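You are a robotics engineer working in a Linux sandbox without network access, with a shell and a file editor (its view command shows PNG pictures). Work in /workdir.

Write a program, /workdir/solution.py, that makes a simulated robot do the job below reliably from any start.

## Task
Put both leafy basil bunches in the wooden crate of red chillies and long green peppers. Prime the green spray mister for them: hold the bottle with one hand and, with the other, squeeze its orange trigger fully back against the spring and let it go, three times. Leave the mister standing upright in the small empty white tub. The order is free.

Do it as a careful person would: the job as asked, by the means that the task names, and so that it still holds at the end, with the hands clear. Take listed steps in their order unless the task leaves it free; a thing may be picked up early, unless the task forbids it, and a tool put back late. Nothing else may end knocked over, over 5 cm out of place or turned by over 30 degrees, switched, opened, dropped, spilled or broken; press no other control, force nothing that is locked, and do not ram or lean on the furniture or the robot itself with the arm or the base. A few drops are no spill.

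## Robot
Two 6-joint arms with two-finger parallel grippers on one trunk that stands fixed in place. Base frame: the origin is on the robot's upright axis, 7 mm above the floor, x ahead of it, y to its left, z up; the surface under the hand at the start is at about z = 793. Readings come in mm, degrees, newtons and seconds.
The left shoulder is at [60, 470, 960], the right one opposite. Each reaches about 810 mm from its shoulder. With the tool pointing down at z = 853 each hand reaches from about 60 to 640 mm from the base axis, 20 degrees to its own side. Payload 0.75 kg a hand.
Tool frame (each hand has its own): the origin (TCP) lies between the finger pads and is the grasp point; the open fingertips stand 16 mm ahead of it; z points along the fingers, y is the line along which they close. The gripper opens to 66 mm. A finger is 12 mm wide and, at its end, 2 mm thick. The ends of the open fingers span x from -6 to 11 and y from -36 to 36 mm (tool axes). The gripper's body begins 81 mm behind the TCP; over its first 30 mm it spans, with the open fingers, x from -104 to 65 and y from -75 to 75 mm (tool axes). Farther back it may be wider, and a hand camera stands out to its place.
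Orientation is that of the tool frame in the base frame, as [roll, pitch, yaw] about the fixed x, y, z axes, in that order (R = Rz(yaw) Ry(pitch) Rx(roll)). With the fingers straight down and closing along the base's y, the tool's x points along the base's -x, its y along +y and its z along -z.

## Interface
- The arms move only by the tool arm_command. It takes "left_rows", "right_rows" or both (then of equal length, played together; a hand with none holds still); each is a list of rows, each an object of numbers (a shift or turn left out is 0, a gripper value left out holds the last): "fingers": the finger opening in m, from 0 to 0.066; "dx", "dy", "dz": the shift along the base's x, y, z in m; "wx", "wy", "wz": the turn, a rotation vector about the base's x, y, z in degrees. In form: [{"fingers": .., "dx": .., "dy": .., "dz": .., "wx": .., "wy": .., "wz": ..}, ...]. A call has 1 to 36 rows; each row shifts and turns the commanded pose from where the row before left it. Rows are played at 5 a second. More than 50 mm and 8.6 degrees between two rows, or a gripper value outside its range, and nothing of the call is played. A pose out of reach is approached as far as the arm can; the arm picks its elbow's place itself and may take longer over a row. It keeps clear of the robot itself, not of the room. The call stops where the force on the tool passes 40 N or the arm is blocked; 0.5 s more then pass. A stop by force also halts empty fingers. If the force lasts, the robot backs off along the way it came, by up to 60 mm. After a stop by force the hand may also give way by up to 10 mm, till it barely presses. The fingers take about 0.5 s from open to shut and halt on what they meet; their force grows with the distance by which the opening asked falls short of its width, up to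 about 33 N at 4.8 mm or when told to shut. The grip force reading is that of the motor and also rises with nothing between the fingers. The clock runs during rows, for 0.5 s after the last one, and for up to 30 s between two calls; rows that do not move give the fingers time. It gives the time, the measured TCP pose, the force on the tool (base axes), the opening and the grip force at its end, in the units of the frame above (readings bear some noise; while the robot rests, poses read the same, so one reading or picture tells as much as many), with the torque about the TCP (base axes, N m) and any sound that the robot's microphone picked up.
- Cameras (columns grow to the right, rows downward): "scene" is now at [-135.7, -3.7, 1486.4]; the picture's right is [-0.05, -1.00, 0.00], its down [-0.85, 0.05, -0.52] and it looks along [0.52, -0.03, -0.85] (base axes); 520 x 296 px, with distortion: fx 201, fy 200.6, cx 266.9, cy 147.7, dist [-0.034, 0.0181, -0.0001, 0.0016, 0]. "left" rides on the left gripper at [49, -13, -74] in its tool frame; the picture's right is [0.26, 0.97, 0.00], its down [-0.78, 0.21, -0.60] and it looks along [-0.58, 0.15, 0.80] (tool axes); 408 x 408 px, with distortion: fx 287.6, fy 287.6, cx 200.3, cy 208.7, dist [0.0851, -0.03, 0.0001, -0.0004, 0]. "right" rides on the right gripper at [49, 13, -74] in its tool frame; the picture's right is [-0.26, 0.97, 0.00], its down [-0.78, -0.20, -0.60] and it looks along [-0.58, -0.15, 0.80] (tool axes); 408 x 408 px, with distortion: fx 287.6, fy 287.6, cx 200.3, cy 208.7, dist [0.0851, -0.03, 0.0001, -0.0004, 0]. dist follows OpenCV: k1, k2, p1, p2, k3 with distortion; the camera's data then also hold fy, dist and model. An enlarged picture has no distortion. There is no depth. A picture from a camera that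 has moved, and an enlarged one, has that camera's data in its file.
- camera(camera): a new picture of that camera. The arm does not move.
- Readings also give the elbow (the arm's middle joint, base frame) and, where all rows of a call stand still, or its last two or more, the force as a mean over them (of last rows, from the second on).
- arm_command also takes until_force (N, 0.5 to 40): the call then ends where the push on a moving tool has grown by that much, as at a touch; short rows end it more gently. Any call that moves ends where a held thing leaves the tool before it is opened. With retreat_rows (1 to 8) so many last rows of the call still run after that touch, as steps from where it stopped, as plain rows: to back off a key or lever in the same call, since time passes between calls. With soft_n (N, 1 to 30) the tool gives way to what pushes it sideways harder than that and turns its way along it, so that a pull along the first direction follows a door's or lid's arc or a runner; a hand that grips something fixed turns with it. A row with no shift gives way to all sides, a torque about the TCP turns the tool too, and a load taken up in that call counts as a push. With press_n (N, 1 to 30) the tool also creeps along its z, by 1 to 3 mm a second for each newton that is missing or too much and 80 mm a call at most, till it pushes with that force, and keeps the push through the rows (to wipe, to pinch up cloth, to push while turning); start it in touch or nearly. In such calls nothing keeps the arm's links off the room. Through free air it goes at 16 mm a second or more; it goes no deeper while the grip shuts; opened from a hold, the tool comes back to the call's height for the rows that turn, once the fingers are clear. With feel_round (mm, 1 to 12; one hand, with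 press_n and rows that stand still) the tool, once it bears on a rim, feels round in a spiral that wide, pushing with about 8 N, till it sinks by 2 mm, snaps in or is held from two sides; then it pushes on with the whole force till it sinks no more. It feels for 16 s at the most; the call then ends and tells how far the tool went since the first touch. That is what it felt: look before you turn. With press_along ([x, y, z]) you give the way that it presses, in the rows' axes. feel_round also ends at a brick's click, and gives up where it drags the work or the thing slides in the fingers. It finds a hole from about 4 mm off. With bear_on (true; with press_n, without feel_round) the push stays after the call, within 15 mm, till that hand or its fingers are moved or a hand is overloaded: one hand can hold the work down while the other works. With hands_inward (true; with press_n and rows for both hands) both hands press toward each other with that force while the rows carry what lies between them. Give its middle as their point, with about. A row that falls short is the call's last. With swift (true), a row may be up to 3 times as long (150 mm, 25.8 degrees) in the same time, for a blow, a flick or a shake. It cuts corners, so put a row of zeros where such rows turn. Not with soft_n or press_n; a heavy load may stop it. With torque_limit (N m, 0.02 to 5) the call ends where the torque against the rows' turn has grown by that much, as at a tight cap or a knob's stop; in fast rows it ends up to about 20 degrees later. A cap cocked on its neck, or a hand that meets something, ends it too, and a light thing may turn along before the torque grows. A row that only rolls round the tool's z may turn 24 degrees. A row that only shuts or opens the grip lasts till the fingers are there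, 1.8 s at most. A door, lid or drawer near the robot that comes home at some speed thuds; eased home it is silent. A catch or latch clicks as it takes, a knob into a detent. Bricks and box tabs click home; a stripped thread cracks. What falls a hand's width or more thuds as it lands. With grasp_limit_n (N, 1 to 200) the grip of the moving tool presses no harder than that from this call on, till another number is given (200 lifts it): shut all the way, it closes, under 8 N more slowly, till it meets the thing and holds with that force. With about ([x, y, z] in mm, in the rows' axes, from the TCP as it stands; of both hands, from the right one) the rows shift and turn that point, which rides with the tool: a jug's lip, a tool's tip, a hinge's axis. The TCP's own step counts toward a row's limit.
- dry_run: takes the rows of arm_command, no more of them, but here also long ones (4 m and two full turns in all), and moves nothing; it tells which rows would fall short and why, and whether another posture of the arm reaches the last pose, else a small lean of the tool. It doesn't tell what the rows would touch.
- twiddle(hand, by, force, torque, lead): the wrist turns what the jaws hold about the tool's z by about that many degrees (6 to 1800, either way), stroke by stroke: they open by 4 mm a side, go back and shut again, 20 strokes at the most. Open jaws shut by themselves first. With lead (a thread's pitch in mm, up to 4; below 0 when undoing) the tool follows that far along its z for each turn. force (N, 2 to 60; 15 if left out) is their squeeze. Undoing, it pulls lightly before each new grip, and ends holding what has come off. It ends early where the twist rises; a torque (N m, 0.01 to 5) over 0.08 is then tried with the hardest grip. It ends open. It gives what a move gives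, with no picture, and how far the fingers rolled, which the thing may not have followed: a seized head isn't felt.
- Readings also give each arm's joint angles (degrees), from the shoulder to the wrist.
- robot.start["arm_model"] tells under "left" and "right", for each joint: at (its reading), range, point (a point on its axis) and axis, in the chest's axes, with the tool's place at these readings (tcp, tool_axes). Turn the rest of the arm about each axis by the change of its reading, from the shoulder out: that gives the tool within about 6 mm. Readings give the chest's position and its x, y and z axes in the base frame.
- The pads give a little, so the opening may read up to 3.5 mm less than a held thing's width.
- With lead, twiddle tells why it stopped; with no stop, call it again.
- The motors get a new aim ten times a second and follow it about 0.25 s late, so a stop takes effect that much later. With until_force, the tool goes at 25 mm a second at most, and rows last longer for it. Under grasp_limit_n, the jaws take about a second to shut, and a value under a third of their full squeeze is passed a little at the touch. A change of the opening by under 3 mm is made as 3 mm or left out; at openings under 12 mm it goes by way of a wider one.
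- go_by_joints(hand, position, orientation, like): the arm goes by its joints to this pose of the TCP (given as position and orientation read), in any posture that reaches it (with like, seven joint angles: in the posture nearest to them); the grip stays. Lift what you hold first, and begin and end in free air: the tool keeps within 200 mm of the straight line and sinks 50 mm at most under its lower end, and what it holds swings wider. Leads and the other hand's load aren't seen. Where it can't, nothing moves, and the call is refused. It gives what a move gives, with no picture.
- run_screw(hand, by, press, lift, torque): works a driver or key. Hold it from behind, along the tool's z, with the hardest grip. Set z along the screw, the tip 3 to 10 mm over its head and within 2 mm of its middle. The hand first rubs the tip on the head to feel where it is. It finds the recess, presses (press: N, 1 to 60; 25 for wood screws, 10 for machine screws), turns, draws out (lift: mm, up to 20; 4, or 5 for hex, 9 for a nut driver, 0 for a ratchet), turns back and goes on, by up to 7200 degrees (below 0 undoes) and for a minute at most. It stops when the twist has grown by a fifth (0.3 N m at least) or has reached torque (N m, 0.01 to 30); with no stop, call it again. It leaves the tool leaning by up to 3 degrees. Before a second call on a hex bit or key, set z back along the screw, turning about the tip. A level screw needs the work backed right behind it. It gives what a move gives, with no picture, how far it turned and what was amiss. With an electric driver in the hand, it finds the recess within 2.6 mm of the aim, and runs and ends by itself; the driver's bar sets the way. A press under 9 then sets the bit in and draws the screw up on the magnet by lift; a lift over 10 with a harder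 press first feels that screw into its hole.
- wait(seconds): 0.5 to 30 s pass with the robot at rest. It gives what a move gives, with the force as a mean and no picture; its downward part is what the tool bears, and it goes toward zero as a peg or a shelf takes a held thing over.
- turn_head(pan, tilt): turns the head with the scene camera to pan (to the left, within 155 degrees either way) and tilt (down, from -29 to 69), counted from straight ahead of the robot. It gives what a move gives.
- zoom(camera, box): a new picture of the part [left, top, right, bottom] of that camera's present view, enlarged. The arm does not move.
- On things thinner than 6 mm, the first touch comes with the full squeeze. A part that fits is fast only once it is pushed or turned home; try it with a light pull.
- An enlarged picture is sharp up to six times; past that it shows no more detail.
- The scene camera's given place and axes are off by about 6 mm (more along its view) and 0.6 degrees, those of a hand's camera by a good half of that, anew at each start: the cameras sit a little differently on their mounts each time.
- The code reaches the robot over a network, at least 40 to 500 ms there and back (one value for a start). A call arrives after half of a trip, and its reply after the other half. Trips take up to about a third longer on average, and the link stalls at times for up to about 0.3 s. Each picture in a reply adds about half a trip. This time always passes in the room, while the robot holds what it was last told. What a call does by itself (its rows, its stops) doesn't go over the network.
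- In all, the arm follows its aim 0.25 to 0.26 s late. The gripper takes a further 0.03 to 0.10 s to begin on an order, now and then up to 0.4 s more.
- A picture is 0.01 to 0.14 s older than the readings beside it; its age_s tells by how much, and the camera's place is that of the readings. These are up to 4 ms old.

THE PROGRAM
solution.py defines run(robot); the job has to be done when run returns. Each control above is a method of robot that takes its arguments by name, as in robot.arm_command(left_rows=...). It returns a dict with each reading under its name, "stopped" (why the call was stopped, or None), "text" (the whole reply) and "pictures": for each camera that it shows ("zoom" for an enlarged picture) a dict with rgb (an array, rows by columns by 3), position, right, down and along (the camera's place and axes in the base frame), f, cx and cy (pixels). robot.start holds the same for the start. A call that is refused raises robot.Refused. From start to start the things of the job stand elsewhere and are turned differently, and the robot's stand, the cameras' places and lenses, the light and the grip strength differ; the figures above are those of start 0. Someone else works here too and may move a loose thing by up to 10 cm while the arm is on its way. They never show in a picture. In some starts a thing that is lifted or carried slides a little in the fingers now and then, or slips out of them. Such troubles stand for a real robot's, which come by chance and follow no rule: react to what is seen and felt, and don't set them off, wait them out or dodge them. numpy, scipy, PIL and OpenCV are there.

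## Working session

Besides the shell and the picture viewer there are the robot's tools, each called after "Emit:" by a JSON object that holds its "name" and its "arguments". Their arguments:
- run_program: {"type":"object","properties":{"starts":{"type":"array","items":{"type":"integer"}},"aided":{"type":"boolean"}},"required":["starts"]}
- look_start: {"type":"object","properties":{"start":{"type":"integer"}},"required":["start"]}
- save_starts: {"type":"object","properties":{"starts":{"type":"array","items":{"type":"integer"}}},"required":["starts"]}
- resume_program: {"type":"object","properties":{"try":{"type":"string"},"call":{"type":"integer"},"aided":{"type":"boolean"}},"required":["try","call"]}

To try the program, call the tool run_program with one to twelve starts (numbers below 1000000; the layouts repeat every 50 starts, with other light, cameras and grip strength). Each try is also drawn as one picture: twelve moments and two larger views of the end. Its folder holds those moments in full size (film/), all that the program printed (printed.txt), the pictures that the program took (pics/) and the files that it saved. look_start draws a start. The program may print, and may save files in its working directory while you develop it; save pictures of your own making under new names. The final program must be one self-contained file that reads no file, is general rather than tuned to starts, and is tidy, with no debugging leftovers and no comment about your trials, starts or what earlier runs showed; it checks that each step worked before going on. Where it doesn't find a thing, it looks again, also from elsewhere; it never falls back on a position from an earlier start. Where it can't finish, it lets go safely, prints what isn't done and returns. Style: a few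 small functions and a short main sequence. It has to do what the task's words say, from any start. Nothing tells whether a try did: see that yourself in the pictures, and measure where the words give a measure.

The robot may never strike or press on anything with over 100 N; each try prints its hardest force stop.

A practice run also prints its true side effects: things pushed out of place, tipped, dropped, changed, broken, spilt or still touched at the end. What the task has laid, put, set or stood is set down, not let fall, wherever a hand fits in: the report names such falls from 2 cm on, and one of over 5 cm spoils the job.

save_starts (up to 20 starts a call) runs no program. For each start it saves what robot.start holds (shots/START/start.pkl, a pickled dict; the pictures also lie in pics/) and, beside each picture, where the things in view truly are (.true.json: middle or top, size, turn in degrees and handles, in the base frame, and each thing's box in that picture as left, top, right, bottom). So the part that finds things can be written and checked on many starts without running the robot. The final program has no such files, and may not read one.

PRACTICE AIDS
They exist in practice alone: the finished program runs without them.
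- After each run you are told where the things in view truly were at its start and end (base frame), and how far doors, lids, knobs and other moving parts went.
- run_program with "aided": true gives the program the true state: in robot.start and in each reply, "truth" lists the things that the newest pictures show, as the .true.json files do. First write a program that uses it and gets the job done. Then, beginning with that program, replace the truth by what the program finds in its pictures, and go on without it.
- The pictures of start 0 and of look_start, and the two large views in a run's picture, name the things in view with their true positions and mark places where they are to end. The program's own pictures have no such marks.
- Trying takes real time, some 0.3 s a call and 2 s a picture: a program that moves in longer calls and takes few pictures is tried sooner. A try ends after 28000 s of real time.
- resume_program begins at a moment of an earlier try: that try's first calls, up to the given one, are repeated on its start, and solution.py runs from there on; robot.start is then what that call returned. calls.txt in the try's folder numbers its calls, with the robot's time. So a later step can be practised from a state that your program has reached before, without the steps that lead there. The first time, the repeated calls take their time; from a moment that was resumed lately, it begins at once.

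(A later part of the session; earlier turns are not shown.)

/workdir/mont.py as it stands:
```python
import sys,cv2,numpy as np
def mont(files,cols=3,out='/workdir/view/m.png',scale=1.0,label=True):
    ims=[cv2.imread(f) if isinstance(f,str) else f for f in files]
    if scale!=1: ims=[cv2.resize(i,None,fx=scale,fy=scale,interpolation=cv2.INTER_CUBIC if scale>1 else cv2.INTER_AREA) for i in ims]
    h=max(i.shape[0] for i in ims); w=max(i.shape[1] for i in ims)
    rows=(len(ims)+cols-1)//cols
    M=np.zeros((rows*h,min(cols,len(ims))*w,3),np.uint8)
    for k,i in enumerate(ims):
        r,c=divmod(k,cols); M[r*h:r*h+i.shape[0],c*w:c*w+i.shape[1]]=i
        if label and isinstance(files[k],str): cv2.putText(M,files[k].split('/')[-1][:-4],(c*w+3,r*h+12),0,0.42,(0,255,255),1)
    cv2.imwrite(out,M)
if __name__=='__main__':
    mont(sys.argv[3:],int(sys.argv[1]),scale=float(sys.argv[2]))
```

```bash
cd /workdir && sed -n 1,480p core.py
```

```text
"""Puts the basil in the chilli crate, primes the mister and stands it in the white tub.

Lengths are in mm, angles in degrees. The head camera surveys the table before each step. Each hand then
finds its work with its own camera, by fitting the outline of a solid model to the picture.
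"""
from collections import namedtuple
from contextlib import contextmanager, suppress
from copy import copy
from itertools import product

import cv2
import numpy as np
from scipy.optimize import least_squares
from scipy.spatial import ConvexHull
from scipy.spatial.transform import Rotation

UP = np.array([0.0, 0.0, 1.0])
ROUGH_LEVEL = 800
TRAVEL_HEIGHT = 1140
OPEN = 66
GENTLY, FIRMLY, HARDEST = 10, 20, 200
BUNCHES, STROKES = 2, 3
MOST_STEPS, MOST_RETRIES = 20, 4
GREEN, ORANGE, WHITE, PALE, RED, WOOD, DARK = range(7)


class Trouble(Exception):
    """A step did not go as planned."""


class Stop(Trouble):
    """An arm stopped short; near full stretch, friction alone can do that."""


class Slip(Trouble):
    """A hand lost what it held."""


def require(condition, complaint):
    if not condition:
        raise Trouble(complaint)


# ---------------------------------------------------------------- geometry

class Pose(namedtuple("Pose", "at axes")):
    def place(self, points):
        return np.asarray(points) @ self.axes.T + self.at

    def __matmul__(self, other):
        return Pose(self.place(other.at), self.axes @ other.axes)

    def inverse(self):
        return Pose(-self.at @ self.axes, self.axes.T)

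    def shifted(self, x=0, y=0, z=0):
        """Moved along its own axes."""
        return Pose(self.place((x, y, z)), self.axes)

    def moved(self, step):
        return Pose(self.at + step, self.axes)

    def raised(self, height):
        return self.moved(height * UP)

    def at_height(self, z):
        return self.raised(z - self.at[2])

    def distance(self, other):
        return np.linalg.norm(self.at - other.at)

    @property
    def yaw(self):
        return np.degrees(np.arctan2(self.axes[1, 0], self.axes[0, 0]))

    @property
    def tilt(self):
        return np.degrees(np.arccos(np.clip(self.axes[2, 2], -1, 1)))


def turn(axes, *degrees):
    return Rotation.from_euler(axes, np.squeeze(degrees), degrees=True).as_matrix()


def wrap(angle, period=360):
    return (angle + period / 2) % period - period / 2


def standing(x, y, z, yaw):
    return Pose(np.array([x, y, z], float), turn("z", yaw))


def pointing(heading, lean, roll=0):
    """Tool axes that lean from straight down toward a heading; at roll 180 the camera is on top."""
    return turn("ZYZ", heading, 180 - lean, roll)


# ---------------------------------------------------------------- solid models, made of convex parts

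Part = namedtuple("Part", "colour corners faces")
Model = namedtuple("Model", "name least_score parts")


def part(colour, *rings):
    hull = ConvexHull(np.vstack(rings))
    return Part(colour, hull.points[hull.vertices], np.unique(hull.equations.round(3), axis=0))


def oval(z, a, b, power=2.0):
    angles = (np.arange(24) + 0.5) * np.pi / 12
    circle = np.c_[np.cos(angles), np.sin(angles)]
    return np.c_[np.sign(circle) * abs(circle) ** (2 / power) * (a, b), np.full(24, z)]


def rounded(z, a, b, radius):
    ring = oval(z, radius, radius)
    return ring + np.sign(ring) * (a - radius, b - radius, 0)


def slab(*profile):
    return [(x, side * y, z) for x, y, z in profile for side in (-1, 1)]


MISTER = Model("mister", 0.3, [
    part(GREEN, oval(0, 38, 24, 2.4), oval(6, 40, 26, 2.4), oval(78, 40, 26, 2.4), oval(100, 34, 23, 2.3),
         oval(138, 14, 14)),
    part(GREEN, oval(133, 13.3, 13.3), oval(162, 13.3, 13.3)),
    part(ORANGE, oval(162, 16.3, 16.3), oval(180, 16.3, 16.3)),
    part(ORANGE, oval(178, 10, 10), oval(193, 10, 10)),
    part(WHITE, slab((-19, 12, 190.5), (-33.5, 11.5, 208), (-23.5, 12.5, 218), (-23.5, 10.5, 221),
                     (42.5, 10.5, 224), (44.5, 12, 220), (42.5, 12, 202))),
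    part(WHITE, slab((-38, 12, 181.5), (-33, 12, 181.5), (-18, 12, 191.5), (-33.5, 11.5, 208))),
    part(ORANGE, slab((44, 8, 206), (59, 8, 206), (59, 8, 220), (44, 8, 220))),
    part(ORANGE, slab((35, 7, 198), (41, 7, 198), (46.5, 7, 174), (44, 7, 155), (40, 7, 155)))])
TUB = Model("tub", 0.22, [part(WHITE, rounded(51, 69, 54, 13), rounded(55, 69, 54, 13)),
                          part(PALE, rounded(0, 55, 38, 12), rounded(45, 62, 45, 13))])
CRATE = Model("crate", 0.18, [part(WOOD, list(product((-113, 113), (-177, 177), (0, 80))))])
CRATE_LOAD = part(GREEN, list(product((-113, 113), (-140, 177), (40, 120))))
BUNCH = Model("basil", 0, [part(GREEN, oval(0, 42, 20), oval(45, 42, 20), oval(62, 20, 8))])
TOMATO = Model("tomato", 0.3, [part(RED, oval(0, 20, 20), oval(20, 40, 40), oval(45, 43, 43), oval(66, 28, 28))])
DISPLAY = Model("produce behind the crate's row", 0, [
    part(ORANGE, np.vstack([oval(0, 125, 125), oval(190, 125, 125)]) + (215, -175, 0)),
    part(ORANGE, list(product((150, 350), (-250, 350), (0, 235)))),
    part(GREEN, list(product((175, 350), (-900, -250), (0, 170))))])
FINGERS = Model("fingers", 0, [part(DARK, list(product((-3.75, 7), (34 * side, 38.5 * side), [16])),
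                                    list(product((-26, 20.5), (40 * side, 62.5 * side), [-45])))
                               for side in (-1, 1)])

# Balls (x, y, z, radius) that fill the open hand and the mister.
HAND_BALLS = np.array([(x, side * y, z, radius) for side in (-1, 1) for x, y, z, radius in [
    (0, 36, 11, 5), (0, 43, -15, 10), (-3, 49, -45, 17), (0, 56, -92, 22), (0, 0, -110, 40), (50, 10, -90, 24),
    (-80, 12, -105, 27), (0, 0, -155, 45), (0, 0, -200, 40)]])
MISTER_BALLS = np.array([(x, y, 5, 8) for x, y, _ in oval(0, 34, 20)]
                        + [(0, 0, 50, 38), (0, 0, 110, 30), (-15, 0, 200, 24), (38, 0, 200, 24)])


def clearance(centres, radii, things):
    """The least gap between these balls and any of the (model, pose) pairs."""
    gaps = [(pose.inverse().place(centres) @ piece.faces[:, :3].T + piece.faces[:, 3]).max(1) - radii
            for model, pose in things for piece in model.parts]
    return np.min(gaps)


# ---------------------------------------------------------------- seeing

def ramp(value, low, high):
    return np.clip((value - low) / (high - low), 0, 1)


def colours(rgb):
    """How much each pixel looks like each of the named colours, from 0 to 1."""
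    rgb = cv2.GaussianBlur(rgb.astype(np.float32), (0, 0), 0.7)
    hue = cv2.cvtColor(rgb, cv2.COLOR_RGB2HSV)[..., 0]
    red, green, blue = rgb.transpose(2, 0, 1)
    most, least = rgb.max(2), rgb.min(2)
    vivid = (most - least) / (most + 12)
    light = least / max(np.percentile(least, 99.5), 120)
    return np.stack([ramp((green - np.maximum(red, blue)) / (most + 12), 0.03, 0.25),
                     ramp(abs(wrap(hue - 33)), 22, 14) * ramp(vivid, 0.2, 0.6) * ramp(red, 30, 70),
                     ramp(light, 0.25, 1.0) * ramp(vivid, 0.4, 0.2),
                     ramp(light, 0.15, 0.75),
                     ramp(abs(wrap(hue + 5)), 22, 14) * ramp(vivid, 0.3, 0.5),
                     ramp(abs(wrap(hue - 32)), 25, 17) * ramp(vivid, 0.1, 0.28),
                     ramp(np.log(most + 8), np.log(150), np.log(25))]).astype(np.float32)


class View:
    """An undistorted picture with its camera."""

    def __init__(self, picture):
        self.eye = np.array(picture["position"], float)
        self.axes = np.array([picture[name] for name in ("right", "down", "along")], float)
        self.lens = np.array([[picture["f"], 0, picture["cx"]],
                              [0, picture.get("fy", picture["f"]), picture["cy"]], [0, 0, 1]])
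        self.rgb = np.ascontiguousarray(picture["rgb"])
        self.size = self.rgb.shape[1::-1]
        if "dist" in picture:
            maps = cv2.initUndistortRectifyMap(self.lens, np.array(picture["dist"], float), None, self.lens,
                                               self.size, cv2.CV_32FC1)
            self.rgb = cv2.remap(self.rgb, *maps, cv2.INTER_LINEAR, borderMode=cv2.BORDER_REPLICATE)
        self.colours = colours(self.rgb)
        self.blurred = {}
        self.usable = np.pad(np.ones_like(self.rgb[3:-3, 3:-3, 0]), 3)

    def without(self, parts, pose, margin):
        """The same view, blind where these parts are."""
        view = copy(self)
        view.usable = self.usable.copy()
        for piece in parts:
            corners = pose.place(piece.corners)
            ring = cv2.convexHull(self.pixels(corners).round().astype(np.int32))
            cv2.fillConvexPoly(view.usable, ring, 0)
            cv2.polylines(view.usable, [ring], True, 0, int(2 * margin * self.scale(corners.mean(0))) + 1)
        return view

    def pixels(self, points):
        seen = (np.asarray(points) - self.eye) @ self.axes.T
        return seen[..., :2] / np.maximum(seen[..., 2:], 5) * self.lens.diagonal()[:2] + self.lens[:2, 2]

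    def shows(self, pixels):
        columns, rows = np.moveaxis(np.clip(pixels, 0, np.subtract(self.size, 1)).astype(int), -1, 0)
        return self.usable[rows, columns] > 0

    def scale(self, point):
        return self.lens[0, 0] / max((point - self.eye) @ self.axes[2], 30)

    def sample(self, colour, pixels, blur):
        blur = 2 ** (round(2 * np.log2(max(blur, 0.7))) / 2)
        if (colour, blur) not in self.blurred:
            self.blurred[colour, blur] = cv2.GaussianBlur(self.colours[colour], (0, 0), blur)
        return cv2.remap(self.blurred[colour, blur], pixels.astype(np.float32), None, cv2.INTER_LINEAR,
                         borderMode=cv2.BORDER_REPLICATE)


def crossing(piece, eye, points):
    """Where the sight lines to the points enter and leave a part, as fractions of their length."""
    slope = (points - eye) @ piece.faces[:, :3].T + 1e-9
    meets = -(piece.faces[:, :3] @ eye + piece.faces[:, 3]) / slope
    return np.where(slope < 0, meets, 0).max(1), np.where(slope > 0, meets, np.inf).min(1)


def outline(model, pose, view, spacing=4):
    """For each part: its colour, the visible points of its outline and the way out in the picture there."""
    eye = pose.inverse().place(view.eye)
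    edges = []
    for piece in model.parts:
        corners = pose.place(piece.corners)
        flat = view.pixels(corners)
        ring = cv2.convexHull(flat.astype(np.float32), returnPoints=False).ravel()
        ring = np.append(ring, ring[0])
        sides = np.diff(flat[ring], axis=0)
        way = np.append(0, np.cumsum(np.hypot(*sides.T)))
        marks = np.arange(0, way[-1], max(spacing * view.scale(corners.mean(0)), way[-1] / 400))
        points = np.transpose([np.interp(marks, way, values) for values in piece.corners[ring].T])
        sides = sides[np.searchsorted(way, marks, "right") - 1]
        outward = sides[:, ::-1] * (1, -1) / np.hypot(*sides.T)[:, None]
        shown = np.ones(len(points), bool)
        for other in model.parts:
            if other is not piece:
                enter, leave = crossing(other, eye, points)
                shown &= (enter > leave) | ((enter > 0.995) & (other.colour != piece.colour))
        if shown.any():
            edges.append((piece.colour, points[shown], outward[shown]))
    return edges


def contrast(edges, view, places, axes, blur):
    """The mean colour step across the outline, for many poses at once."""
    total, count = 0, 0
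    for colour, points, outward in edges:
        world = points @ np.swapaxes(axes, -1, -2) + places[:, None]
        flat = view.pixels(world)
        wide = max(blur * view.scale(world[0].mean(0)), 0.8)
        inner, outer = (view.sample(colour, flat + side * wide * outward, wide) for side in (-1.5, 1.5))
        shown = view.shows(flat)
        total += ((inner - outer) * shown).sum(1)
        count += shown.mean(0).sum()
    return total / max(count, 0.4 * sum(len(points) for _, points, _ in edges))


def fit(model, view, guess, shift, swing, blurs=(6, 4, 3, 2, 1.4, 1, 0.7)):
    """The best pose and its score, about as far from the guess as shift and swing allow on each axis."""
    random = np.random.default_rng(0)
    middle = np.mean([piece.corners.mean(0) for piece in model.parts], axis=0)
    spread = np.append(shift, np.radians(swing))

    def posed(steps):
        axes = Rotation.from_rotvec((steps * spread)[..., 3:]).as_matrix() @ guess.axes
        return Pose(guess.at + (steps * spread)[..., :3] + (guess.axes - axes) @ middle, axes)

    best, scatter = np.zeros(6), np.eye(6)
    for blur in blurs:
        edges = outline(model, posed(best), view)
        for _ in range(4):
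            steps = random.multivariate_normal(best, scatter, 300)
            merit = contrast(edges, view, *posed(steps), blur) - 0.003 * (steps ** 2).sum(1)
            elite = steps[np.argsort(-merit)[:30]]
            scatter = 0.25 * scatter + 0.75 * (elite - best).T @ (elite - best) / 30
            best = elite.mean(0)
    return posed(best), float(contrast(edges, view, *posed(best[None]), 1.4)[0])


def best_fit(model, view, guesses, shift, swing):
    pose, score = max((fit(model, view, guess, shift, swing) for guess in guesses), key=lambda found: found[1])
    return pose if score > model.least_score else None


def search(model, view, stances, farthest):
    """Scans the table as far ahead as told for the model in any of these stances."""
    near = np.array(list(product(range(-36, 40, 8), range(-36, 40, 8), [0])))
    seeds = []
    for x, y, stance in product(np.arange(farthest - 40, 180, -80), range(-520, 441, 80), stances):
        pose = stance.moved((x, y, 0))
        merit = contrast(outline(model, pose, view, 8), view, pose.at + near, pose.axes[None], 4)
        seeds.append((merit.max(), pose.moved(near[merit.argmax()])))
    seeds.sort(key=lambda seed: -seed[0])
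    return best_fit(model, view, [pose for _, pose in seeds[:6]], (10, 10, 1), (0.5, 0.5, 12))


def green_map(view, frame, xs, ys):
    """A 3 mm grid of points in the frame's plane, and which of them look green."""
    x, y = np.meshgrid(np.arange(*xs, 3), np.arange(*ys, 3))
    points = frame.place(np.dstack([x, y, 0 * x]))
    pixels = view.pixels(points)
    green = (view.sample(GREEN, pixels, 0.7) > 0.3) & view.shows(pixels)
    return points, cv2.morphologyEx(green.astype(np.uint8), cv2.MORPH_CLOSE, np.ones((3, 3))) > 0


def bunch_pose(patch):
    """The middle of a patch of points, heading toward its thin end."""
    spread = (patch - patch.mean(0))[:, :2]
    along = np.linalg.eigh(spread.T @ spread)[1][:, 1]
    x, y = along if np.mean((spread @ along) ** 3) > 0 else -along
    return standing(*patch.mean(0), np.degrees(np.arctan2(y, x)))


def bunches(points, green):
    """Splits a green map into patches the size of a bunch."""
    found, unclaimed = [], green
    while len(found) < 6 and (density := cv2.GaussianBlur(unclaimed.astype(float), (0, 0), 5)).max() > 0.6:
        away = np.linalg.norm(points - points.reshape(-1, 3)[density.argmax()], axis=-1)
        found.append(bunch_pose(points[unclaimed & (away < 42)]))
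        unclaimed = unclaimed & (away > 45)
    for length in (45, 55, 65, 75, 85, 85):
        reach = [np.linalg.norm(pose.inverse().place(points) / (length, 42, 1), axis=-1) for pose in found]
        patches = [points[green & (own < 1) & (own <= np.min(reach, axis=0))] for own in reach]
        found = [bunch_pose(patch) for patch in patches if len(patch)]
    return found


class Head:
    def __init__(self, robot):
        self.robot, self.pan, self.whole, self.misplaced = robot, None, None, np.zeros(3)

    def look(self, points, pan=0):
        """An enlarged picture of the region that holds the points."""
        if pan != self.pan:
            self.robot.turn_head(pan=pan, tilt=50)
            self.pan, self.whole = pan, View(self.robot.camera(camera="scene")["pictures"]["scene"])
        pixels = np.clip(self.whole.pixels(points), 0, self.whole.size)
        box = [int(value) for value in (*pixels.min(0), *pixels.max(0))]
        view = View(self.robot.zoom(camera="scene", box=box)["pictures"]["zoom"])
        view.eye += self.misplaced
        return view

    def look_at(self, pose):
        return self.look(pose.at + list(product((-90, 90), (-120, 120), (0, 300))))


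# ---------------------------------------------------------------- moving

class Arm:
    DRAG = np.array([0.12, 1.05, 0.35, 0.15, 0.2, 0.15])  # how far friction makes each joint trail its command
    LEAST_BEND = 30
    SLOWEST = 4

    def __init__(self, robot, side):
        self.robot, self.side = robot, side
        model = robot.start["arm_model"][side]
        joints = np.array([*model["point"][1::2], model["tcp"]])
        self.shoulder = joints[0] + robot.start["chest position"]
        self.skew = np.zeros(6)
        self.links = np.linalg.norm(np.diff(joints, axis=0), axis=1)
        self.rest = Pose(np.array([280, 1.1 * self.shoulder[1], TRAVEL_HEIGHT + 20]), pointing(0, 0))
        self.darkness = [View(robot.start["pictures"][side]).colours[DARK]]
        self.read(robot.start)
        self.reset()

    @property
    def pose(self):
        return self.frames(self.joints + self.skew)[2]

    def read(self, reply):
        axes = turn("xyz", *reply[self.side + "_orientation"])
        self.joints = self.angles(Pose(np.array(reply[self.side + "_position"]), axes))
        self.width = reply[self.side + "_grip_width"]

    def reset(self):
        self.command, self.heading = self.joints, np.zeros(6)

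    def send(self, rows, **options):
        reply = self.robot.arm_command(**{self.side + "_rows": rows}, **options)
        self.read(reply)
        if reply["stopped"] or "out of reach" in reply["text"]:
            self.reset()
            reason = reply["stopped"] or f"the {self.side} arm fell short"
            raise (Slip if "left the tool" in reason else Stop)(reason)
        return reply

    def angles(self, pose):
        """The joint angles for a pose, with the elbow up."""
        upper, fore, hand = self.links
        x, y, z = wrist = pose.place((0, 0, -hand)) - self.shoulder
        bend = np.arccos(np.clip((wrist @ wrist - upper ** 2 - fore ** 2) / (2 * upper * fore), -1, 1))
        lift = np.arctan2(np.hypot(x, y), z) - np.arctan2(fore * np.sin(bend), upper + fore * np.cos(bend))
        swing, lift, bend = np.degrees([np.arctan2(y, x), lift, bend])
        twist = Rotation.from_matrix(turn("ZY", swing, lift + bend).T @ pose.axes)
        return np.append((swing, lift, bend), twist.as_euler("ZYZ", degrees=True))

    def frames(self, angles):
        """The poses of the elbow, the wrist and the tool at these joint angles."""
        upper, fore, hand = self.links
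        elbow = Pose(self.shoulder, turn("ZY", *angles[:2])).shifted(z=upper)
        wrist = Pose(elbow.at, elbow.axes @ turn("y", angles[2])).shifted(z=fore)
        return elbow, wrist, Pose(wrist.at, wrist.axes @ turn("ZYZ", *angles[3:])).shifted(z=hand)

    def reaches(self, pose, leeway=0):
        _, lift, bend, roll, pitch, spin = self.angles(pose)
        return min(78 - lift, bend - self.LEAST_BEND, 145 - bend, pitch - 15, 121 - pitch,
                   160 - abs(roll), 160 - abs(spin)) >= -leeway

    def strain(self, pose):
        """Grows as the arm straightens, where friction reads as a large force."""
        return max(50 - self.angles(pose)[2], 0)

    def leaned(self, pose):
        """The pose, with the wrist leaned toward the shoulder as far as it takes to reach it."""
        swing = self.angles(pose)[0]
        for lean in range(0, 80, 2):
            leaning = Pose(pose.at, turn("ZYZ", swing, -lean, -swing) @ pose.axes)
            angles = self.angles(leaning)
            if angles[2] >= self.LEAST_BEND and angles[4] < 121:
                break
        return leaning

    def clearance(self, pose, things):
        elbow, wrist, _ = self.frames(self.angles(pose))
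        centres = np.vstack([pose.place(HAND_BALLS[:, :3]), np.linspace(elbow.at, wrist.at, 8)])
        return clearance(centres, np.append(HAND_BALLS[:, 3], [35] * 8), things)

    def path(self, waypoints, pace):
        """Poses along straight lines, with the hand turning the way that its joints allow."""
        for start, end in zip(waypoints, waypoints[1:]):
            first, last = self.angles(start), self.angles(end)
            count = int(max(start.distance(end), 4 * abs(last - first).max()) / pace) + 1
            for share in np.arange(1, count + 1) / count:
                yield Pose(start.at + share * (end.at - start.at), self.frames(first + share * (last - first))[2].axes)

    def rows_to(self, command):
        start, end = self.frames(self.command)[2], self.frames(command)[2]
        shift = (end.at - start.at) / 1000
        spin = Rotation.from_matrix(end.axes @ start.axes.T).as_rotvec(degrees=True)
        count = int(max(np.linalg.norm(shift) / 0.045, np.linalg.norm(spin) / 8)) + 1
        self.command = command
        return [dict(zip(("dx", "dy", "dz", "wx", "wy", "wz"), (np.append(shift, spin) / count).tolist()))] * count

    def follow(self, *waypoints, pace=25, start=None):
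        """Moves through the waypoints, with each joint's command leading by as much as friction holds it back."""
        start = start or self.pose
        angles = self.angles(start)
        require(all(self.reaches(pose, 12) for pose in waypoints), f"the {self.side} arm does not reach")
        self.command, rows = self.joints + np.clip(self.command - self.joints, -5, 5), []
        for pose in self.path([start, *waypoints], pace):
            step = wrap(self.angles(pose) - angles)
            heading = np.clip(self.heading + step / 0.05, -1, 1)
            taut = self.command + (heading - self.heading) * self.DRAG
            if abs(taut - self.command).max() > 1:
                rows += self.rows_to(taut)
            rows += self.rows_to(taut + step)
            angles, self.heading = angles + step, heading
```

```bash
cd /workdir && sed -n 481,1000p core.py
```

```text
        for first in range(0, len(rows), 36):
            self.send(rows[first:first + 36])

    def go(self, goal, pace=20, within=2):
        """Moves to the goal and corrects what is left; after one stop it tries again slowly."""
        left_over = [np.inf]
        while left_over[-1] > within and len(left_over) < 5:
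            try:
                self.follow(goal, pace=pace)
            except Stop:
                if pace == self.SLOWEST:
                    raise
                pace, left_over = self.SLOWEST, [np.inf]
            left_over.append(self.pose.distance(goal))
            require(left_over[-1] < max(0.7 * left_over[-2], within + 6), f"the {self.side} arm is held back")

    def creep(self, goal, within=1.5):
        """Moves near things: in short stretches, each of which is checked."""
        for pose in list(self.path([self.pose, goal], 20))[:-1]:
            self.go(pose, pace=8, within=7)
        self.go(goal, pace=8, within=within)

    def travel(self, goal):
        """Goes up, across above everything on the table, and down."""
        ends = [self.leaned(end.at_height(max(TRAVEL_HEIGHT, end.at[2]))) for end in (self.pose, goal)]
        self.follow(*ends, pace=30)
        self.go(goal, within=10)

    @contextmanager
    def carrying(self, way):
        """If a carry along these poses fails with the load still in hand, takes it back to the first one."""
        try:
            yield
        except Trouble as trouble:
            if self.width > 10 and not isinstance(trouble, Slip):
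                reached = np.argmin([self.pose.distance(pose) for pose in way])
                self.follow(*way[reached::-1], pace=8)
            raise
        require(self.width > 10, f"the {self.side} hand lost its load")

    def set_down(self, height):
        """Lowers the load from about this height, until the hand no longer follows its command."""
        self.go(self.pose.raised(min(14 - height, -4)), pace=8, within=5)
        aim = self.pose
        for _ in range(20):
            self.follow(aim.raised(-3), start=aim)
            aim = aim.raised(-3)
            if self.pose.at[2] - aim.at[2] > 6:
                return

    def shut(self, force, width=0):
        return self.send([{"fingers": width / 1000}, {}, {}], grasp_limit_n=force)

    def open(self):
        self.send([{"fingers": OPEN / 1000}] * 4)

    def look(self):
        """A picture from the open hand, with the camera's place corrected by where it sees the fingers."""
        picture = self.robot.camera(camera=self.side)["pictures"][self.side]
        view, blend = View(picture), View(picture)
        self.darkness.append(view.colours[DARK])
        blend.colours[DARK] = np.percentile(self.darkness, 30, axis=0)
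        as_read = self.frames(self.joints)[2]
        fingers, _ = fit(FINGERS, blend, as_read, (4, 4, 4), (0.3, 0.3, 0.3), (3, 2, 1.4, 1, 0.7, 0.5))
        correction = self.pose @ Pose(fingers.at, as_read.axes).inverse()
        view.eye, view.axes = correction.place(view.eye), view.axes @ correction.axes.T
        return view.without(FINGERS.parts, self.pose, 1)

    def withdraw(self):
        """Opens the hand, backs it out and takes it out of the head camera's way."""
        if self.width < OPEN - 2:
            self.open()
        if self.pose.at[2] < TRAVEL_HEIGHT - 90:
            self.creep(self.leaned(self.pose.shifted(z=-60)), within=7)
        if self.pose.distance(self.rest) > 50:
            self.travel(self.rest)


# ---------------------------------------------------------------- what is on the table

class Table:
    """The robot's parts, where the things were last seen, and how far the job has got."""

    def __init__(self, robot):
        self.head, self.left, self.right = Head(robot), Arm(robot, "left"), Arm(robot, "right")
        self.level, self.calibrated = ROUGH_LEVEL, False
        self.crate = self.tub = self.mister = self.tomato = None
        self.loose, self.covers = [], []
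        self.packed = self.strokes = self.troubles = 0

    def views(self):
        """The whole table first, then other looks for whatever that did not show."""
        for ys, pan in ((-520, 560), 0), ((-650, 50), -20), ((-100, 600), 20):
            yield self.head.look(list(product((260, 640), ys, (self.level, self.level + 60))), pan)
        for arm in (self.right, self.left):
            arm.travel(lookout(arm, np.array([400, arm.shoulder[1] / 4, self.level]), 0))
            view = arm.look()
            arm.withdraw()
            yield view

    def find(self, model, view, last, yaws):
        """The model where it was last seen, or else anywhere in the crate's row."""
        pose = last and best_fit(model, view, [last.at_height(self.level)], (6, 6, 1), (0.5, 0.5, 3))
        if not pose or pose.distance(last) > 5 or abs(wrap(pose.yaw - last.yaw)) > 3:
            farthest = self.crate.at[0] + 160 if self.crate else 600
            pose = search(model, view, [standing(0, 0, self.level, yaw) for yaw in yaws], farthest)
        return pose and standing(*pose.at[:2], self.level, pose.yaw)

    def survey(self):
        last = copy(self)
        self.crate = self.tub = self.mister = self.tomato = cover = None
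        self.loose = []
        for view in self.views():
            self.crate = self.crate or self.find(CRATE, view, last.crate, range(-15, 16, 5))
            self.mister = self.mister or self.find(MISTER, view, last.mister, range(0, 360, 30))
            if not (self.crate and self.mister):
                continue
            rest = self.beside_crate_and_mister(view, 4)
            self.tub = self.tub or self.find(TUB, rest, last.tub, range(0, 180, 20))
            self.tomato = self.tomato or self.find(TOMATO, rest, last.tomato, [0])
            self.loose = max(self.loose, self.basil(view), key=len)
            if cover is None:
                cover = self.count_packed()
            if self.tub and len(self.loose) + self.packed >= BUNCHES:
                return
        require(self.crate and self.tub and self.mister, "the crate, the tub or the mister is not to be seen")

    def beside_crate_and_mister(self, view, margin):
        return view.without([CRATE_LOAD], self.crate, margin).without(MISTER.parts, self.mister, margin)

    def basil(self, view):
        """The bunches outside the crate: green that belongs to neither the peppers nor the bottle."""
        green = green_map(self.beside_crate_and_mister(view, 8), self.crate.raised(33), (-220, 130), (-800, 400))
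        return [bunch.raised(-33) for bunch in bunches(*green)]

    def count_packed(self):
        """Counts a bunch in when it has newly covered the chillies, whose back and front half are noted."""
        view = self.head.look_at(self.crate.shifted(y=-80))
        cover = [9 * green_map(view, self.crate.raised(80), xs, (-150, -50))[1].sum() for xs in ((0, 150), (-130, 0))]
        if self.covers:
            self.packed += int(np.clip((sum(cover) - sum(self.covers[-1])) / 1500, -1, 1))
        self.covers.append(np.array(cover))
        return cover

    def things(self, but=None):
        known = [(CRATE, self.crate), (DISPLAY, self.crate), (TUB, self.tub), (MISTER, self.mister),
                 (TOMATO, self.tomato), *((BUNCH, pose) for pose in self.loose)]
        return [(model, pose) for model, pose in known if pose and pose is not but]

    def by_cost(self, options):
        """Options that begin with their cost, cheapest first; after a trouble, others get their turn."""
        spread = np.random.default_rng(self.troubles).uniform(0, 8 * self.troubles, len(options))
        return sorted([(cost + extra, *rest) for (cost, *rest), extra in zip(options, spread)], key=lambda one: one[0])

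    def mister_in_tub(self):
        return bool(self.mister and self.tub) and self.mister.distance(self.tub) < 25


def lookout(arm, target, aside):
    """A high pose on the arm's side of the target, from which the hand's camera faces it."""
    x, y, _ = target - arm.shoulder
    toward = standing(*arm.shoulder[:2], TRAVEL_HEIGHT - 30, np.degrees(np.arctan2(y, x)))
    at = toward.place((np.clip(np.hypot(x, y) - 170, 200, 500), aside, 0))
    x, y, z = target - at
    return arm.leaned(Pose(at, pointing(np.degrees(np.arctan2(y, x)), np.degrees(np.arctan2(np.hypot(x, y), -z)) - 30)))


def calibrate(table):
    """Finds the table's height and how joints and head camera are off, from the hands' views of mister and tub."""
    mister, arms, looks = table.mister, (table.left, table.right), []
    tub = mister.inverse() @ table.tub
    pair = Model("mister or tub", 0.25, MISTER.parts + [part(one.colour, tub.place(one.corners)) for one in TUB.parts])
    for index, arm in enumerate(arms):
        for aside in (-130, 0, 130):
            arm.travel(lookout(arm, mister.place(tub.at / 3 + 100 * UP), aside))
            looks.append((index, arm.joints, arm.pose.inverse() @ sight(pair, arm.look(), mister, 16, (3, 3, 3))))
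        arm.withdraw()
    ray = mister.at - table.head.whole.eye

    def misfits(errors):
        x, y, z, yaw = errors[:4]
        true = standing(*(mister.at + ray / ray[2] * z + (x, y, 0)), mister.yaw + yaw)
        yield errors / ([10, 10, 10, 1] + [1.5, 0.4, 0.4, 4, 4, 4] * 2)
        for index, joints, seen in looks:
            as_read, hand = (arms[index].frames(joints + skew)[2] for skew in (0, errors[4:].reshape(2, 6)[index]))
            gap = true.raised(100).inverse() @ hand @ seen.shifted(z=100)
            yield from (gap.at / 3, Rotation.from_matrix(gap.axes).as_rotvec(True) / 0.7, (hand.at - as_read.at) / 10)

    errors = least_squares(lambda guess: np.concatenate(list(misfits(guess))), np.zeros(16), loss="soft_l1").x
    table.left.skew, table.right.skew = errors[4:].reshape(2, 6)
    table.head.misplaced[:2], table.level, table.calibrated = errors[:2], mister.at[2] + errors[2], True
    table.covers.clear()


def sight(model, view, guess, shift, swing):
    """Where a view shows the model that is expected near the guess."""
    guesses = [guess] + [guess.moved(step) for step in shift * np.vstack([np.eye(3), -np.eye(3)])]
    pose = best_fit(model, view, guesses, shift * np.ones(3), swing)
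    require(pose, f"the {model.name} is not where it was")
    return pose


# ---------------------------------------------------------------- basil

def basil_grips(bunch):
    """Grips from above, each with a cost for how far it is from upright and square at the balance point."""
    leans = [(0, 0), *product((8, 15, 25), range(0, 360, 45))]
    spots = [(0, 16, 0), (25, -4, 0), (15, 24, 0), (25, 22, 9), (25, 22, -9)]
    for flip, askew, (lean, heading) in product((0, 180), range(-36, 37, 12), leans):
        axes = pointing(heading, lean, heading - bunch.yaw - flip - askew)
        uneven = 20 * abs(axes[2, 1])
        for cost, along, aside in spots:
            yield cost + lean + uneven ** 2 + 1.5 * abs(askew), Pose(bunch.place((along, aside, 22 + uneven)), axes)


def plan_basil(table, bunch):
    """The handiest (arm, grip) that leaves room around the hand, or None."""
    options = [(cost, table.left, grip) for cost, grip in basil_grips(bunch)]
    direct = crate_places(table, table.right)
    if direct or handover_places(table, bunch)[0].at[1] > bunch.at[1] + 50:
        options += [(cost + (5 if direct else 30), table.right, grip) for cost, grip in basil_grips(bunch)]
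    best, least = None, np.inf
    for cost, arm, grip in table.by_cost(options):
        if cost < least and arm.reaches(grip):
            room = min(arm.clearance(pose, table.things(but=bunch)) for pose in [grip, *basil_lookouts(arm, grip)])
            cost += arm.strain(grip) + max(15 - room, 0) ** 2 / 4
            if room > -8 and cost < least:
                best, least = (arm, grip), cost
    return best


def basil_lookouts(arm, grip):
    return [arm.leaned(grip.shifted(x=ahead, z=-back)) for ahead, back in ((40, 135), (25, 80))]


def crate_places(table, arm):
    """The poses within reach that lay a bunch on the freer half of the chillies, clear of the produce behind."""
    back, front = table.covers[-1] - table.covers[0]
    spot = table.crate.place((-44, -76, 66) if back > front + 500 else (32, -73, 77))
    places = [Pose(spot, table.crate.axes @ turn("xy", pitch, -lean) @ pointing(side, 0))
              for pitch, lean, side in product(range(-16, 17, 8), range(-16, 17, 8), (-90, 90))]
    return [place for place in places if arm.reaches(place) and arm.clearance(place, [(DISPLAY, table.crate)]) > 25]


def handover_places(table, bunch):
    """A free place on the front of the table, as near the middle between the arms as can be."""
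    def cost(spot):
        return abs(spot.at[1] - 20) + 10 * max(80 - clearance([spot.raised(40).at], 0, table.things(but=bunch)), 0)

    spot = min((table.crate.shifted(-65, y) for y in range(-260, -600, -15)), key=cost)
    return [table.right.leaned(Pose(spot.raised(25).at, pointing(heading, 0))) for heading in (0, 180)]


def take_bunch(table, arm, bunch, grip):
    """Grips the bunch after two closer looks; gives the way that its stems point, in the hand's axes."""
    hold, stems = bunch.inverse() @ grip, bunch.axes[:, 0]
    for stage, move, tolerance in (0, arm.travel, 40), (1, arm.go, 20):
        move(basil_lookouts(arm, bunch @ hold)[stage])
        seen = min(table.basil(arm.look()), key=bunch.distance, default=None)
        require(seen and seen.distance(bunch) < tolerance, "the basil is not where it was")
        turned = wrap(seen.yaw - bunch.yaw, 180)
        bunch, stems = standing(*seen.at, bunch.yaw + turned * (abs(turned) < tolerance)), stems + seen.axes[:, 0]
    arm.go(arm.leaned((bunch @ hold).shifted(z=-60)))
    arm.creep(arm.leaned(bunch @ hold), within=4)
    arm.shut(GENTLY)
    require(arm.width > 15, "the hand missed the basil")
    return stems @ arm.pose.axes


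def let_go(arm, stems):
    """Leaves a laid bunch over its thin end, as the leaves can jam in the open hand, and feels if they did."""
    laid, away = arm.pose, np.copysign(28, stems[0])
    for dip in (0, 15, 22, 22):
        arm.open()
        arm.follow(laid.shifted(z=dip), laid.shifted(away, 0, dip - 12), arm.leaned(laid.shifted(away, 0, -68)), pace=8)
        with suppress(Slip):
            arm.shut(GENTLY, 32)
            if arm.width < 40:
                return
            arm.follow(laid, pace=8)
    raise Trouble("the basil sticks in the hand")


def move_basil(table):
    """Takes the nearest bunch to the crate, or to where the other hand can take it on."""
    for bunch in sorted(table.loose, key=table.crate.distance):
        if plan := plan_basil(table, bunch):
            return carry_bunch(table, bunch, *plan)
    clear_mister(table)


def carry_bunch(table, bunch, arm, grip):
    stems = take_bunch(table, arm, bunch, grip)
    if places := crate_places(table, arm):
        _, peppers, up = (table.crate.axes @ turn("x", 10)).T  # the stems come to rest on the peppers
        place = max(places, key=lambda pose: np.sign(peppers @ pose.axes @ stems) + up @ pose.axes @ arm.pose.axes[2])
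        height = 122
    else:
        place, height = min(handover_places(table, bunch), key=lambda pose: abs(arm.angles(pose)[5])), 100
    way = [arm.pose, *(arm.leaned(end.at_height(table.level + height)) for end in (arm.pose, place))]
    with arm.carrying(way):
        arm.go(way[1], pace=12, within=6)
        arm.go(way[2], pace=18, within=12)
    with suppress(Slip):  # the bunch may come free as it touches down
        arm.follow(place, pace=8)
    let_go(arm, stems)


# ---------------------------------------------------------------- mister

HEAD_GRIPS = [(lean + (180 - roll) / 15, Pose(199 * UP, pointing(side, lean, roll)).shifted(z=-8))
              for lean, roll, side in product((0, 15, 30, 45, 60, 70), (180, 0), (0, 180))]
BOTTLE_GRIP = Pose(np.array([-6.0, 0, 112]), pointing(0, 72, 180))


def trigger_grip(askew):
    """The hand from the side, between the neck's back and the trigger's tip; askew, they pass more freely."""
    front = 47 * np.cos(np.radians(askew)) + 7 * np.sin(np.radians(askew))
    return Pose(standing(0, 0, 153, -askew).place(((front - 16) / 2, 0, 0)),
                pointing(-90 - askew, 70, 180)).shifted(z=-5)


def approach(arm, mister, grip, stand_offs):
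    """Brings the open hand to a grip on the mister, looking again from each (back, up) on the way."""
    def stand_off(back, height):
        return arm.leaned((mister @ grip).shifted(x=height, z=-back))

    arm.travel(stand_off(*stand_offs[0]))
    mister = sight(MISTER, arm.look(), mister, 8, (1, 1, 4))
    for back, height in stand_offs[1:]:
        arm.go(stand_off(back, height), pace=12, within=3)
        mister = sight(MISTER, arm.look(), mister, 4, (1, 1, 2))
    arm.creep(mister @ grip)
    return mister


def routes(table, goal):
    """Clear ways for the upright mister to the goal, each with a cost: height and turning count."""
    start = table.mister
    spin = wrap(goal.yaw - start.yaw)
    for turning in (spin, spin - np.copysign(360, spin)):
        for height, via in product((22, 85, 110), ((start.at + goal.at) / 2, (goal.at[0], *start.at[1:]))):
            line = np.vstack([np.linspace(start.at, via, 8, endpoint=False), np.linspace(via, goal.at, 9)])
            route = [standing(*at, start.yaw + yaw).raised(height) for at, yaw in zip(line, np.linspace(0, turning, 17))]
            room = [clearance(pose.place(MISTER_BALLS[:, :3]), MISTER_BALLS[:, 3], table.things(but=start))
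                    for pose in route]
            if min(room) > np.clip(room[0] - 3, 3, 18):
                yield height + abs(turning) / 10, route
                break


def plan_carry(table, goals):
    """The cheapest (grip, route) that the right arm can follow to one of the (cost, pose) goals."""
    arm, best, least = table.right, None, np.inf
    options = [(goal_cost + route_cost + grip_cost, grip, route) for goal_cost, goal in goals
               for route_cost, route in routes(table, goal) for grip_cost, grip in HEAD_GRIPS]
    for cost, grip, route in table.by_cost(options):
        ends = [route[0].at_height(table.level), route[-1].at_height(table.level)]
        if cost < least and all(arm.reaches(pose @ grip) for pose in ends + route[::-1]):
            cost += max(arm.strain(pose @ grip) for pose in (route[0], route[-1]))
            cost += 5 * max(25 - min(arm.clearance(end @ grip, table.things(but=table.mister)) for end in ends), 0)
            if cost < least:
                best, least = (grip, route), cost
    require(best, "the mister cannot be carried there")
    return best


def see_held(table, grip):
    """Where the head camera sees the mister that hangs in the right hand, and its view."""
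    expected = table.right.pose @ grip.inverse()
    view = table.head.look_at(expected.at_height(table.level))
    return sight(MISTER, view, expected, np.array([2, 6, 10]), (4, 4, 4)), view


def land_mister(table, grip, goal, tub=None):
    """Holds the mister upright over the goal, or over the tub as it now stands, and sets it down."""
    arm = table.right
    for _ in range(3):
        held, view = see_held(table, grip)
        if tub:
            tub = sight(TUB, view.without(MISTER.parts, held, 3), tub, np.array([6, 6, 1]), (0.5, 0.5, 4))
            goal = Pose(tub.at, goal.axes)
        over = goal.at_height(held.at[2])
        if held.distance(over) < (4 if tub else 12) and held.tilt < 3:
            break
        arm.go(over @ held.inverse() @ arm.pose, pace=6)
    arm.set_down(held.at[2] - table.level)


def carry_mister(table, goals, tub=None):
    """Takes the mister by its head to one of the goals; if that fails on the way, it is put back."""
    arm = table.right
    grip, route = plan_carry(table, goals)
    approach(arm, table.mister, grip, [(105, 40), (55, 10)])
    arm.shut(HARDEST)
    require(18 < arm.width < 36, "the hand missed the mister's head")
    way = [arm.pose, arm.pose.raised(route[0].at[2] - table.level), *(pose @ grip for pose in route[1:])]
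    with arm.carrying(way):
        arm.go(way[1], pace=8, within=4)
        arm.follow(*way[2:], pace=16)
        land_mister(table, grip, route[-1], tub)


def clear_mister(table):
    """Moves the mister along the table, away from the basil that it crowds."""
    require(min(map(table.mister.distance, table.loose)) < 200, "no hand gets at the basil")
    x, y, _ = table.crate.inverse().place(table.mister.at)
    spots = [table.crate.place((ahead, y - aside, 0)) for ahead in (x, -70) for aside in (130, 160)]
    carry_mister(table, [(0, Pose(spot, table.mister.axes)) for spot in spots])


def priming_places(table):
    """(Cost, pose) beside the crate, where both hands get at the mister with its nozzle to the left."""
    places = [standing(*table.crate.place((-75, y, 0)), 90) for y in range(-250, -600, -20)]
    return [(abs(place.at[1] + 90) / 3, place) for place in places
            if -200 < place.at[1] < -55 and clearance([place.raised(50).at], 0, table.things(but=table.mister)) > 45]


def bring_mister(table):
    carry_mister(table, priming_places(table))


def prime(table):
    """Holds the bottle with the right hand while the left one works the trigger."""
    left, right = table.left, table.right
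    approach(right, table.mister, BOTTLE_GRIP, [(160, 85), (70, 0)])
    right.shut(FIRMLY)
    require(32 < right.width < 58, "the hand missed the bottle")
    mister = approach(left, table.mister, trigger_grip(40), [(135, 45), (75, 0), (40, 0)])
    left.creep(mister @ trigger_grip(15))
    for _ in range(STROKES - table.strokes):
        clicked = "click" in left.shut(HARDEST)["text"]
        left.open()
        require(clicked, "the trigger did not go fully back")
        table.strokes += 1
    left.creep(mister @ trigger_grip(40))


def stand_in_tub(table):
    goals = [(1.2 * abs(askew), standing(*table.tub.at, table.tub.yaw + flip + askew))
             for flip in (0, 180) for askew in (0, 12, -12, 24, -24)]
    carry_mister(table, goals, table.tub)


# ---------------------------------------------------------------- the job

def next_step(table):
    if not table.calibrated:
        return calibrate
    if table.loose:
        return move_basil
    if table.strokes < STROKES:
        ready = any(table.mister.distance(place) < 25 and abs(wrap(table.mister.yaw - place.yaw)) < 12
                    for _, place in priming_places(table))
        return prime if ready else bring_mister
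    return None if table.mister_in_tub() else stand_in_tub


def unfinished(table):
    goals = {"both basil bunches in the crate": table.packed >= BUNCHES and not table.loose,
             "three squeezes of the trigger": table.strokes >= STROKES,
             "the mister upright in the tub": table.mister_in_tub()}
    return [goal for goal, done in goals.items() if not done]


def run(robot):
    table = Table(robot)
    for _ in range(MOST_STEPS):
        try:
            table.left.withdraw()
            table.right.withdraw()
            table.survey()
            if not (step := next_step(table)):
                break
            step(table)
            table.troubles = 0
        except (Trouble, robot.Refused) as trouble:
            print("Looking again:", trouble)
            table.troubles += 1
            if table.troubles > MOST_RETRIES:
                break
    for arm in (table.left, table.right):
        with suppress(Trouble, robot.Refused):
            arm.withdraw()
    print("Not done: " + ", ".join(unfinished(table)) if unfinished(table) else "Done.")
```

```bash
cd /workdir && cat dev.py tr.sh show.py sg.py && ls runs | tail -15 && ls runs/037_start15 | head -20
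```

```text
# ================= development hooks
import pickle as _pk, time as _tm, traceback as _tb
np.set_printoptions(precision=0, suppress=True, linewidth=200)
_L = dict(views=[], fits=[], moves=[], basil=[]); _T = {}; _S = dict(n=0, t=0); _out = open('trace.txt', 'w')
def _p(*a): print('[%d %.0fs]' % (_S['n'], _S['t']), *a, file=_out, flush=True)
def _note(r):
    for t in r.get('truth') or []:
        k = t['name']
        if k == 'basil bunch': k += str(int(t['size'][0]))
        if 'top' in t: k += ' top'
        if any(w in k for w in ('basil', 'mister', 'tub', 'chilli crate')): _T[k] = t
    _S['t'] = r.get('time_s', _S['t'])
    if 'left_ft_force' in r: _S['r'] = r
def _held(r, side):
    ts = [t for t in r.get('truth') or [] if t['name'] in ('basil bunch', 'water mister')]
    if ts and r[side + '_grip_width'] < 64:
        p = np.array(r[side + '_position']); t = min(ts, key=lambda t: np.linalg.norm((t['centre'] - p)[:2]))
        _p('      held', t['name'][:5], p, (t['centre'] - p) @ turn('xyz', *r[side + '_orientation']), 'tilt', t['tilt'], 'foot', t['foot_top_z'][0], 'w', r[side + '_grip_width'])
class _R:
    def __init__(s, r): s.r = r; s.start = r.start; s.Refused = r.Refused; _note(r.start)
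    def __getattr__(s, n):
        def f(**k):
            r = getattr(s.r, n)(**k); _S['n'] += 1; _note(r)
            for c, p in (r.get('pictures') or {}).items():
                p['id'] = len(_L['views']); _L['views'].append((_S['n'], k.get('camera'), p, dict(_T)))
            if n == 'arm_command': _held(r, 'left' if 'left_rows' in k else 'right')
            h = [l for l in r['text'].split('\n') if 'heard' in l or 'out of reach' in l]
            if h or r.get('stopped'): _p('   !!', h, r.get('stopped'))
            return r
        return f
_vi = View.__init__
def _v(s, p): _vi(s, p); s.id = p.get('id')
View.__init__ = _v
def _true(name):
    try:
        if name == 'mister':
            t = _T['water mister']; R = turn('z', t['yaw'] + 180)
            return Pose(np.array([*t['centre'][:2], t['foot_top_z'][0]]) - 10 * R[:, 0], R), t['tilt'], 360
        if name == 'tub':
            t = _T['small serving tub top']; return standing(*t['top'][:2], t['top'][2] - 3, t['yaw']), 0, 180
        if name != 'crate': return _true('mister') if name == 'mister or tub' else None
        t = _T['chilli crate']; return standing(*t['centre'][:2], t['foot_top_z'][0], t['yaw'] + 93), 0, 180
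    except KeyError: return None
_fit = fit; _last = []
def fit(model, view, guess, *a):
    r = _fit(model, view, guess, *a)
    if model.name == 'fingers': _S['cal'] = (np.round((r[0].at - guess.at) @ guess.axes, 1).tolist(), round(r[1], 2))
    else: _last.append(r)
    return r
_bf = best_fit
def best_fit(model, view, guesses, *a):
    _last.clear(); r = _bf(model, view, guesses, *a); pose, sc = max(_last, key=lambda f: f[1]); t = _true(model.name)
    if r is not None: pose = r
    cam = _L['views'][view.id][1]
    _p('   fit', model.name, cam, 'v%d' % view.id, '%.2f' % sc, pose.at, 'yaw %.0f tilt %.0f' % (pose.yaw, pose.tilt), 'moved', pose.at - guesses[0].at,
       *(('ERR', pose.at - t[0].at, '%.0f' % wrap(pose.yaw - t[0].yaw, t[2]), 'ttilt', t[1]) if t else ()), _S.get('cal') if cam != 'scene' else '')
    _L['fits'].append((view.id, model.name, tuple(pose), sc, (view.eye, view.axes), tuple(guesses[0]), a, [tuple(p) for p in model.parts])); return r
_ba = Table.basil
def _basil(s, view, *a):
    r = _ba(s, view, *a); o = []
    for b in r:
        o += ['|', b.at, '%.0f' % b.yaw]
        ts = [t for k, t in _T.items() if 'basil' in k]
        if ts:
            t = min(ts, key=lambda t: np.linalg.norm(t['centre'][:2] - b.at[:2]))
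            o += ['ERR', ((b.at - t['centre']) @ turn('z', t['yaw']))[:2], '%.0f' % wrap(b.yaw - t['yaw']), int(t['size'][0])]
    _p('   basil v%d' % view.id, *o); _L['basil'].append((view.id, [tuple(b) for b in r], (view.eye, view.axes))); return r
Table.basil = _basil
_fo = Arm.follow
def _follow(s, *w, **k):
    p0 = s.pose; h0 = s.heading
    try: _fo(s, *w, **k)
    finally: _L['moves'].append((_S['n'], s.side, tuple(p0), tuple(w[-1]), tuple(s.pose), s.angles(p0), s.angles(w[-1]), s.angles(s.pose), h0, s.heading, 'start' in k, s.width, _S['r'][s.side + '_ft_force'], _S['r'][s.side + '_ft_torque'], tuple(s.command)))
Arm.follow = _follow
def _wrap(owner, name, after=None):
    get = (lambda: globals()[name]) if owner is None else (lambda: getattr(owner, name))
    f = get()
    def g(*a, **k):
        if not after: _p(name)
        r = f(*a, **k)
        if after: _p('  ', name, *after(r, *a))
        return r
    g.__name__ = name
    if owner is None: globals()[name] = g
    else: setattr(owner, name, g)
for _n in ('calibrate', 'move_basil', 'bring_mister', 'prime', 'stand_in_tub', 'stand_up', 'clear_mister'):
    if _n in globals(): _wrap(None, _n)
_wrap(Arm, 'shut', lambda r, s, *a: (s.side, 'w', s.width, s.pose.at, 'lean %.0f' % (180 - s.pose.tilt), 'q', s.angles(s.pose), _T.get('water mister trigger', {}).get('now') if s.side == 'left' and s.pose.tilt < 130 else ''))
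_wrap(Arm, 'open', lambda r, s, *a: (s.side, s.pose.at))
_wrap(Arm, 'set_down', lambda r, s, *a: (r, s.pose.at, 'w', s.width))
_wrap(None, 'calibrate', lambda r, t: (t.left.skew.round(1).tolist(), t.right.skew.round(1).tolist(), t.head.misplaced, 'level err %.0f' % (t.level - _true('mister')[0].at[2])))
_wrap(Table, 'count_packed', lambda r, s, *a: (s.covers[-1], s.packed, 'level %.0f' % s.level))
_wrap(None, 'plan_carry', lambda r, t, *a: ('lean %.0f' % (180 - r[0].tilt), 'q', t.right.angles(r[1][0] @ r[0]), t.right.angles(r[1][-1] @ r[0]), r[1][8].at, r[1][-1].at, '%.0f' % r[1][-1].yaw))
_run = run
def run(robot):
    t0 = _tm.process_time()
    def pr(*a): _p('PRINT', *a); _bp(*a)
    import builtins; _bp = builtins.print
    globals()['print'] = lambda *a, **k: _bp(*a, **k) if k else pr(*a)
    try: _run(_R(robot))
    except Exception: _p(_tb.format_exc()); _bp(_tb.format_exc()[-600:])
    finally:
        _p('END cpu %.0f' % (_tm.process_time() - t0)); _pk.dump(_L, open('log.pkl', 'wb'))
# tr.sh RUN [grep pattern]
grep -E "${2:-.}" $(ls -d runs/*$1 | tail -1)/trace.txt | sed 's/\.\([] ]\)/\1/g; s/  */ /g; s/\[ /[/g; s/ttilt 0//; s/(the readings.*//' | cut -c1-170
"""show.py RUN [view ids]: draw the fits of a run"""
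import sys,pickle,glob
from core import *
from mont import mont
MOD=dict(mister=MISTER,tub=TUB,crate=CRATE)
def draw(view,model,pose,im):
    for c,p,n in outline(model,pose,view,2):
        for u in view.pixels(pose.place(p)):
            if abs(u).max()<5000: cv2.circle(im,tuple((u*16).round().astype(int)),12,[(255,0,255),(255,255,0),(0,0,255),(0,255,255),(0,255,0),(255,0,0),(0,0,255)][c],-1,cv2.LINE_AA,4)
def load(run): return pickle.load(open(sorted(glob.glob(f'/workdir/runs/*{run}/log.pkl'))[-1],'rb'))
def pic(L,i):
    n,c,p,T=L['views'][i]; v=View(p); im=np.ascontiguousarray(v.rgb[...,::-1])
    for f in L['fits']:
        if f[0]==i: v.eye,v.axes=f[4]; draw(v,Model('',0,[Part(*p) for p in f[7]]),Pose(*f[2]),im)
    for j,bs,eye in L['basil']:
        if j==i:
            v.eye,v.axes=eye
            for b in bs:
                b=Pose(*b).raised(33)
                for a in ((50,0,0),(0,33,0)):
                    u=v.pixels(b.place([a,-np.array(a)])).astype(int); cv2.line(im,tuple(u[0]),tuple(u[1]),(0,0,255),1); a[0] and cv2.circle(im,tuple(u[0]),4,(0,0,255),1)
    cv2.putText(im,f'v{i} #{n} {c}',(3,14),0,.5,(0,255,255),1); return im
if __name__=='__main__':
    L=load(sys.argv[1]); a=sys.argv[2:]
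    ids=[i for i,v in enumerate(L['views']) if (v[1]=='scene')==(a[0]=='scene')] if a[0] in('hand','scene') else [int(x) for x in a]
    ims=[pic(L,i) for i in ids]; w=max(i.shape[1] for i in ims); cols=min(len(ims),3 if len(ims)<7 else 4 if len(ims)<13 else 6)
    mont(ims,cols,scale=min(1,1500/cols/w))
"""sg.py run:id ... : views with green mask"""
from show import *
ims=[]
for a in sys.argv[1:]:
    r,i=a.split(':'); L=load(r); im=pic(L,int(i)); v=View(L['views'][int(i)][2])
    cs,_=cv2.findContours((v.colours[GREEN]>0.3).astype(np.uint8),cv2.RETR_LIST,1); cv2.drawContours(im,cs,-1,(255,0,255),1)
    cv2.putText(im,r,(3,30),0,.5,(0,255,255),1); ims.append(im)
cols=min(len(ims),3 if len(ims)<7 else 4); mont(ims,cols,scale=min(1,1500/cols/max(i.shape[1] for i in ims)))
034_start3
035_start14
036_start3
037_start1
037_start10
037_start14
037_start15
037_start17
037_start18
037_start22
037_start25
037_start26
037_start28
037_start30
037_start31
calls.txt
film
film.png
log.pkl
pics
printed.txt
solution.py
trace.txt
```

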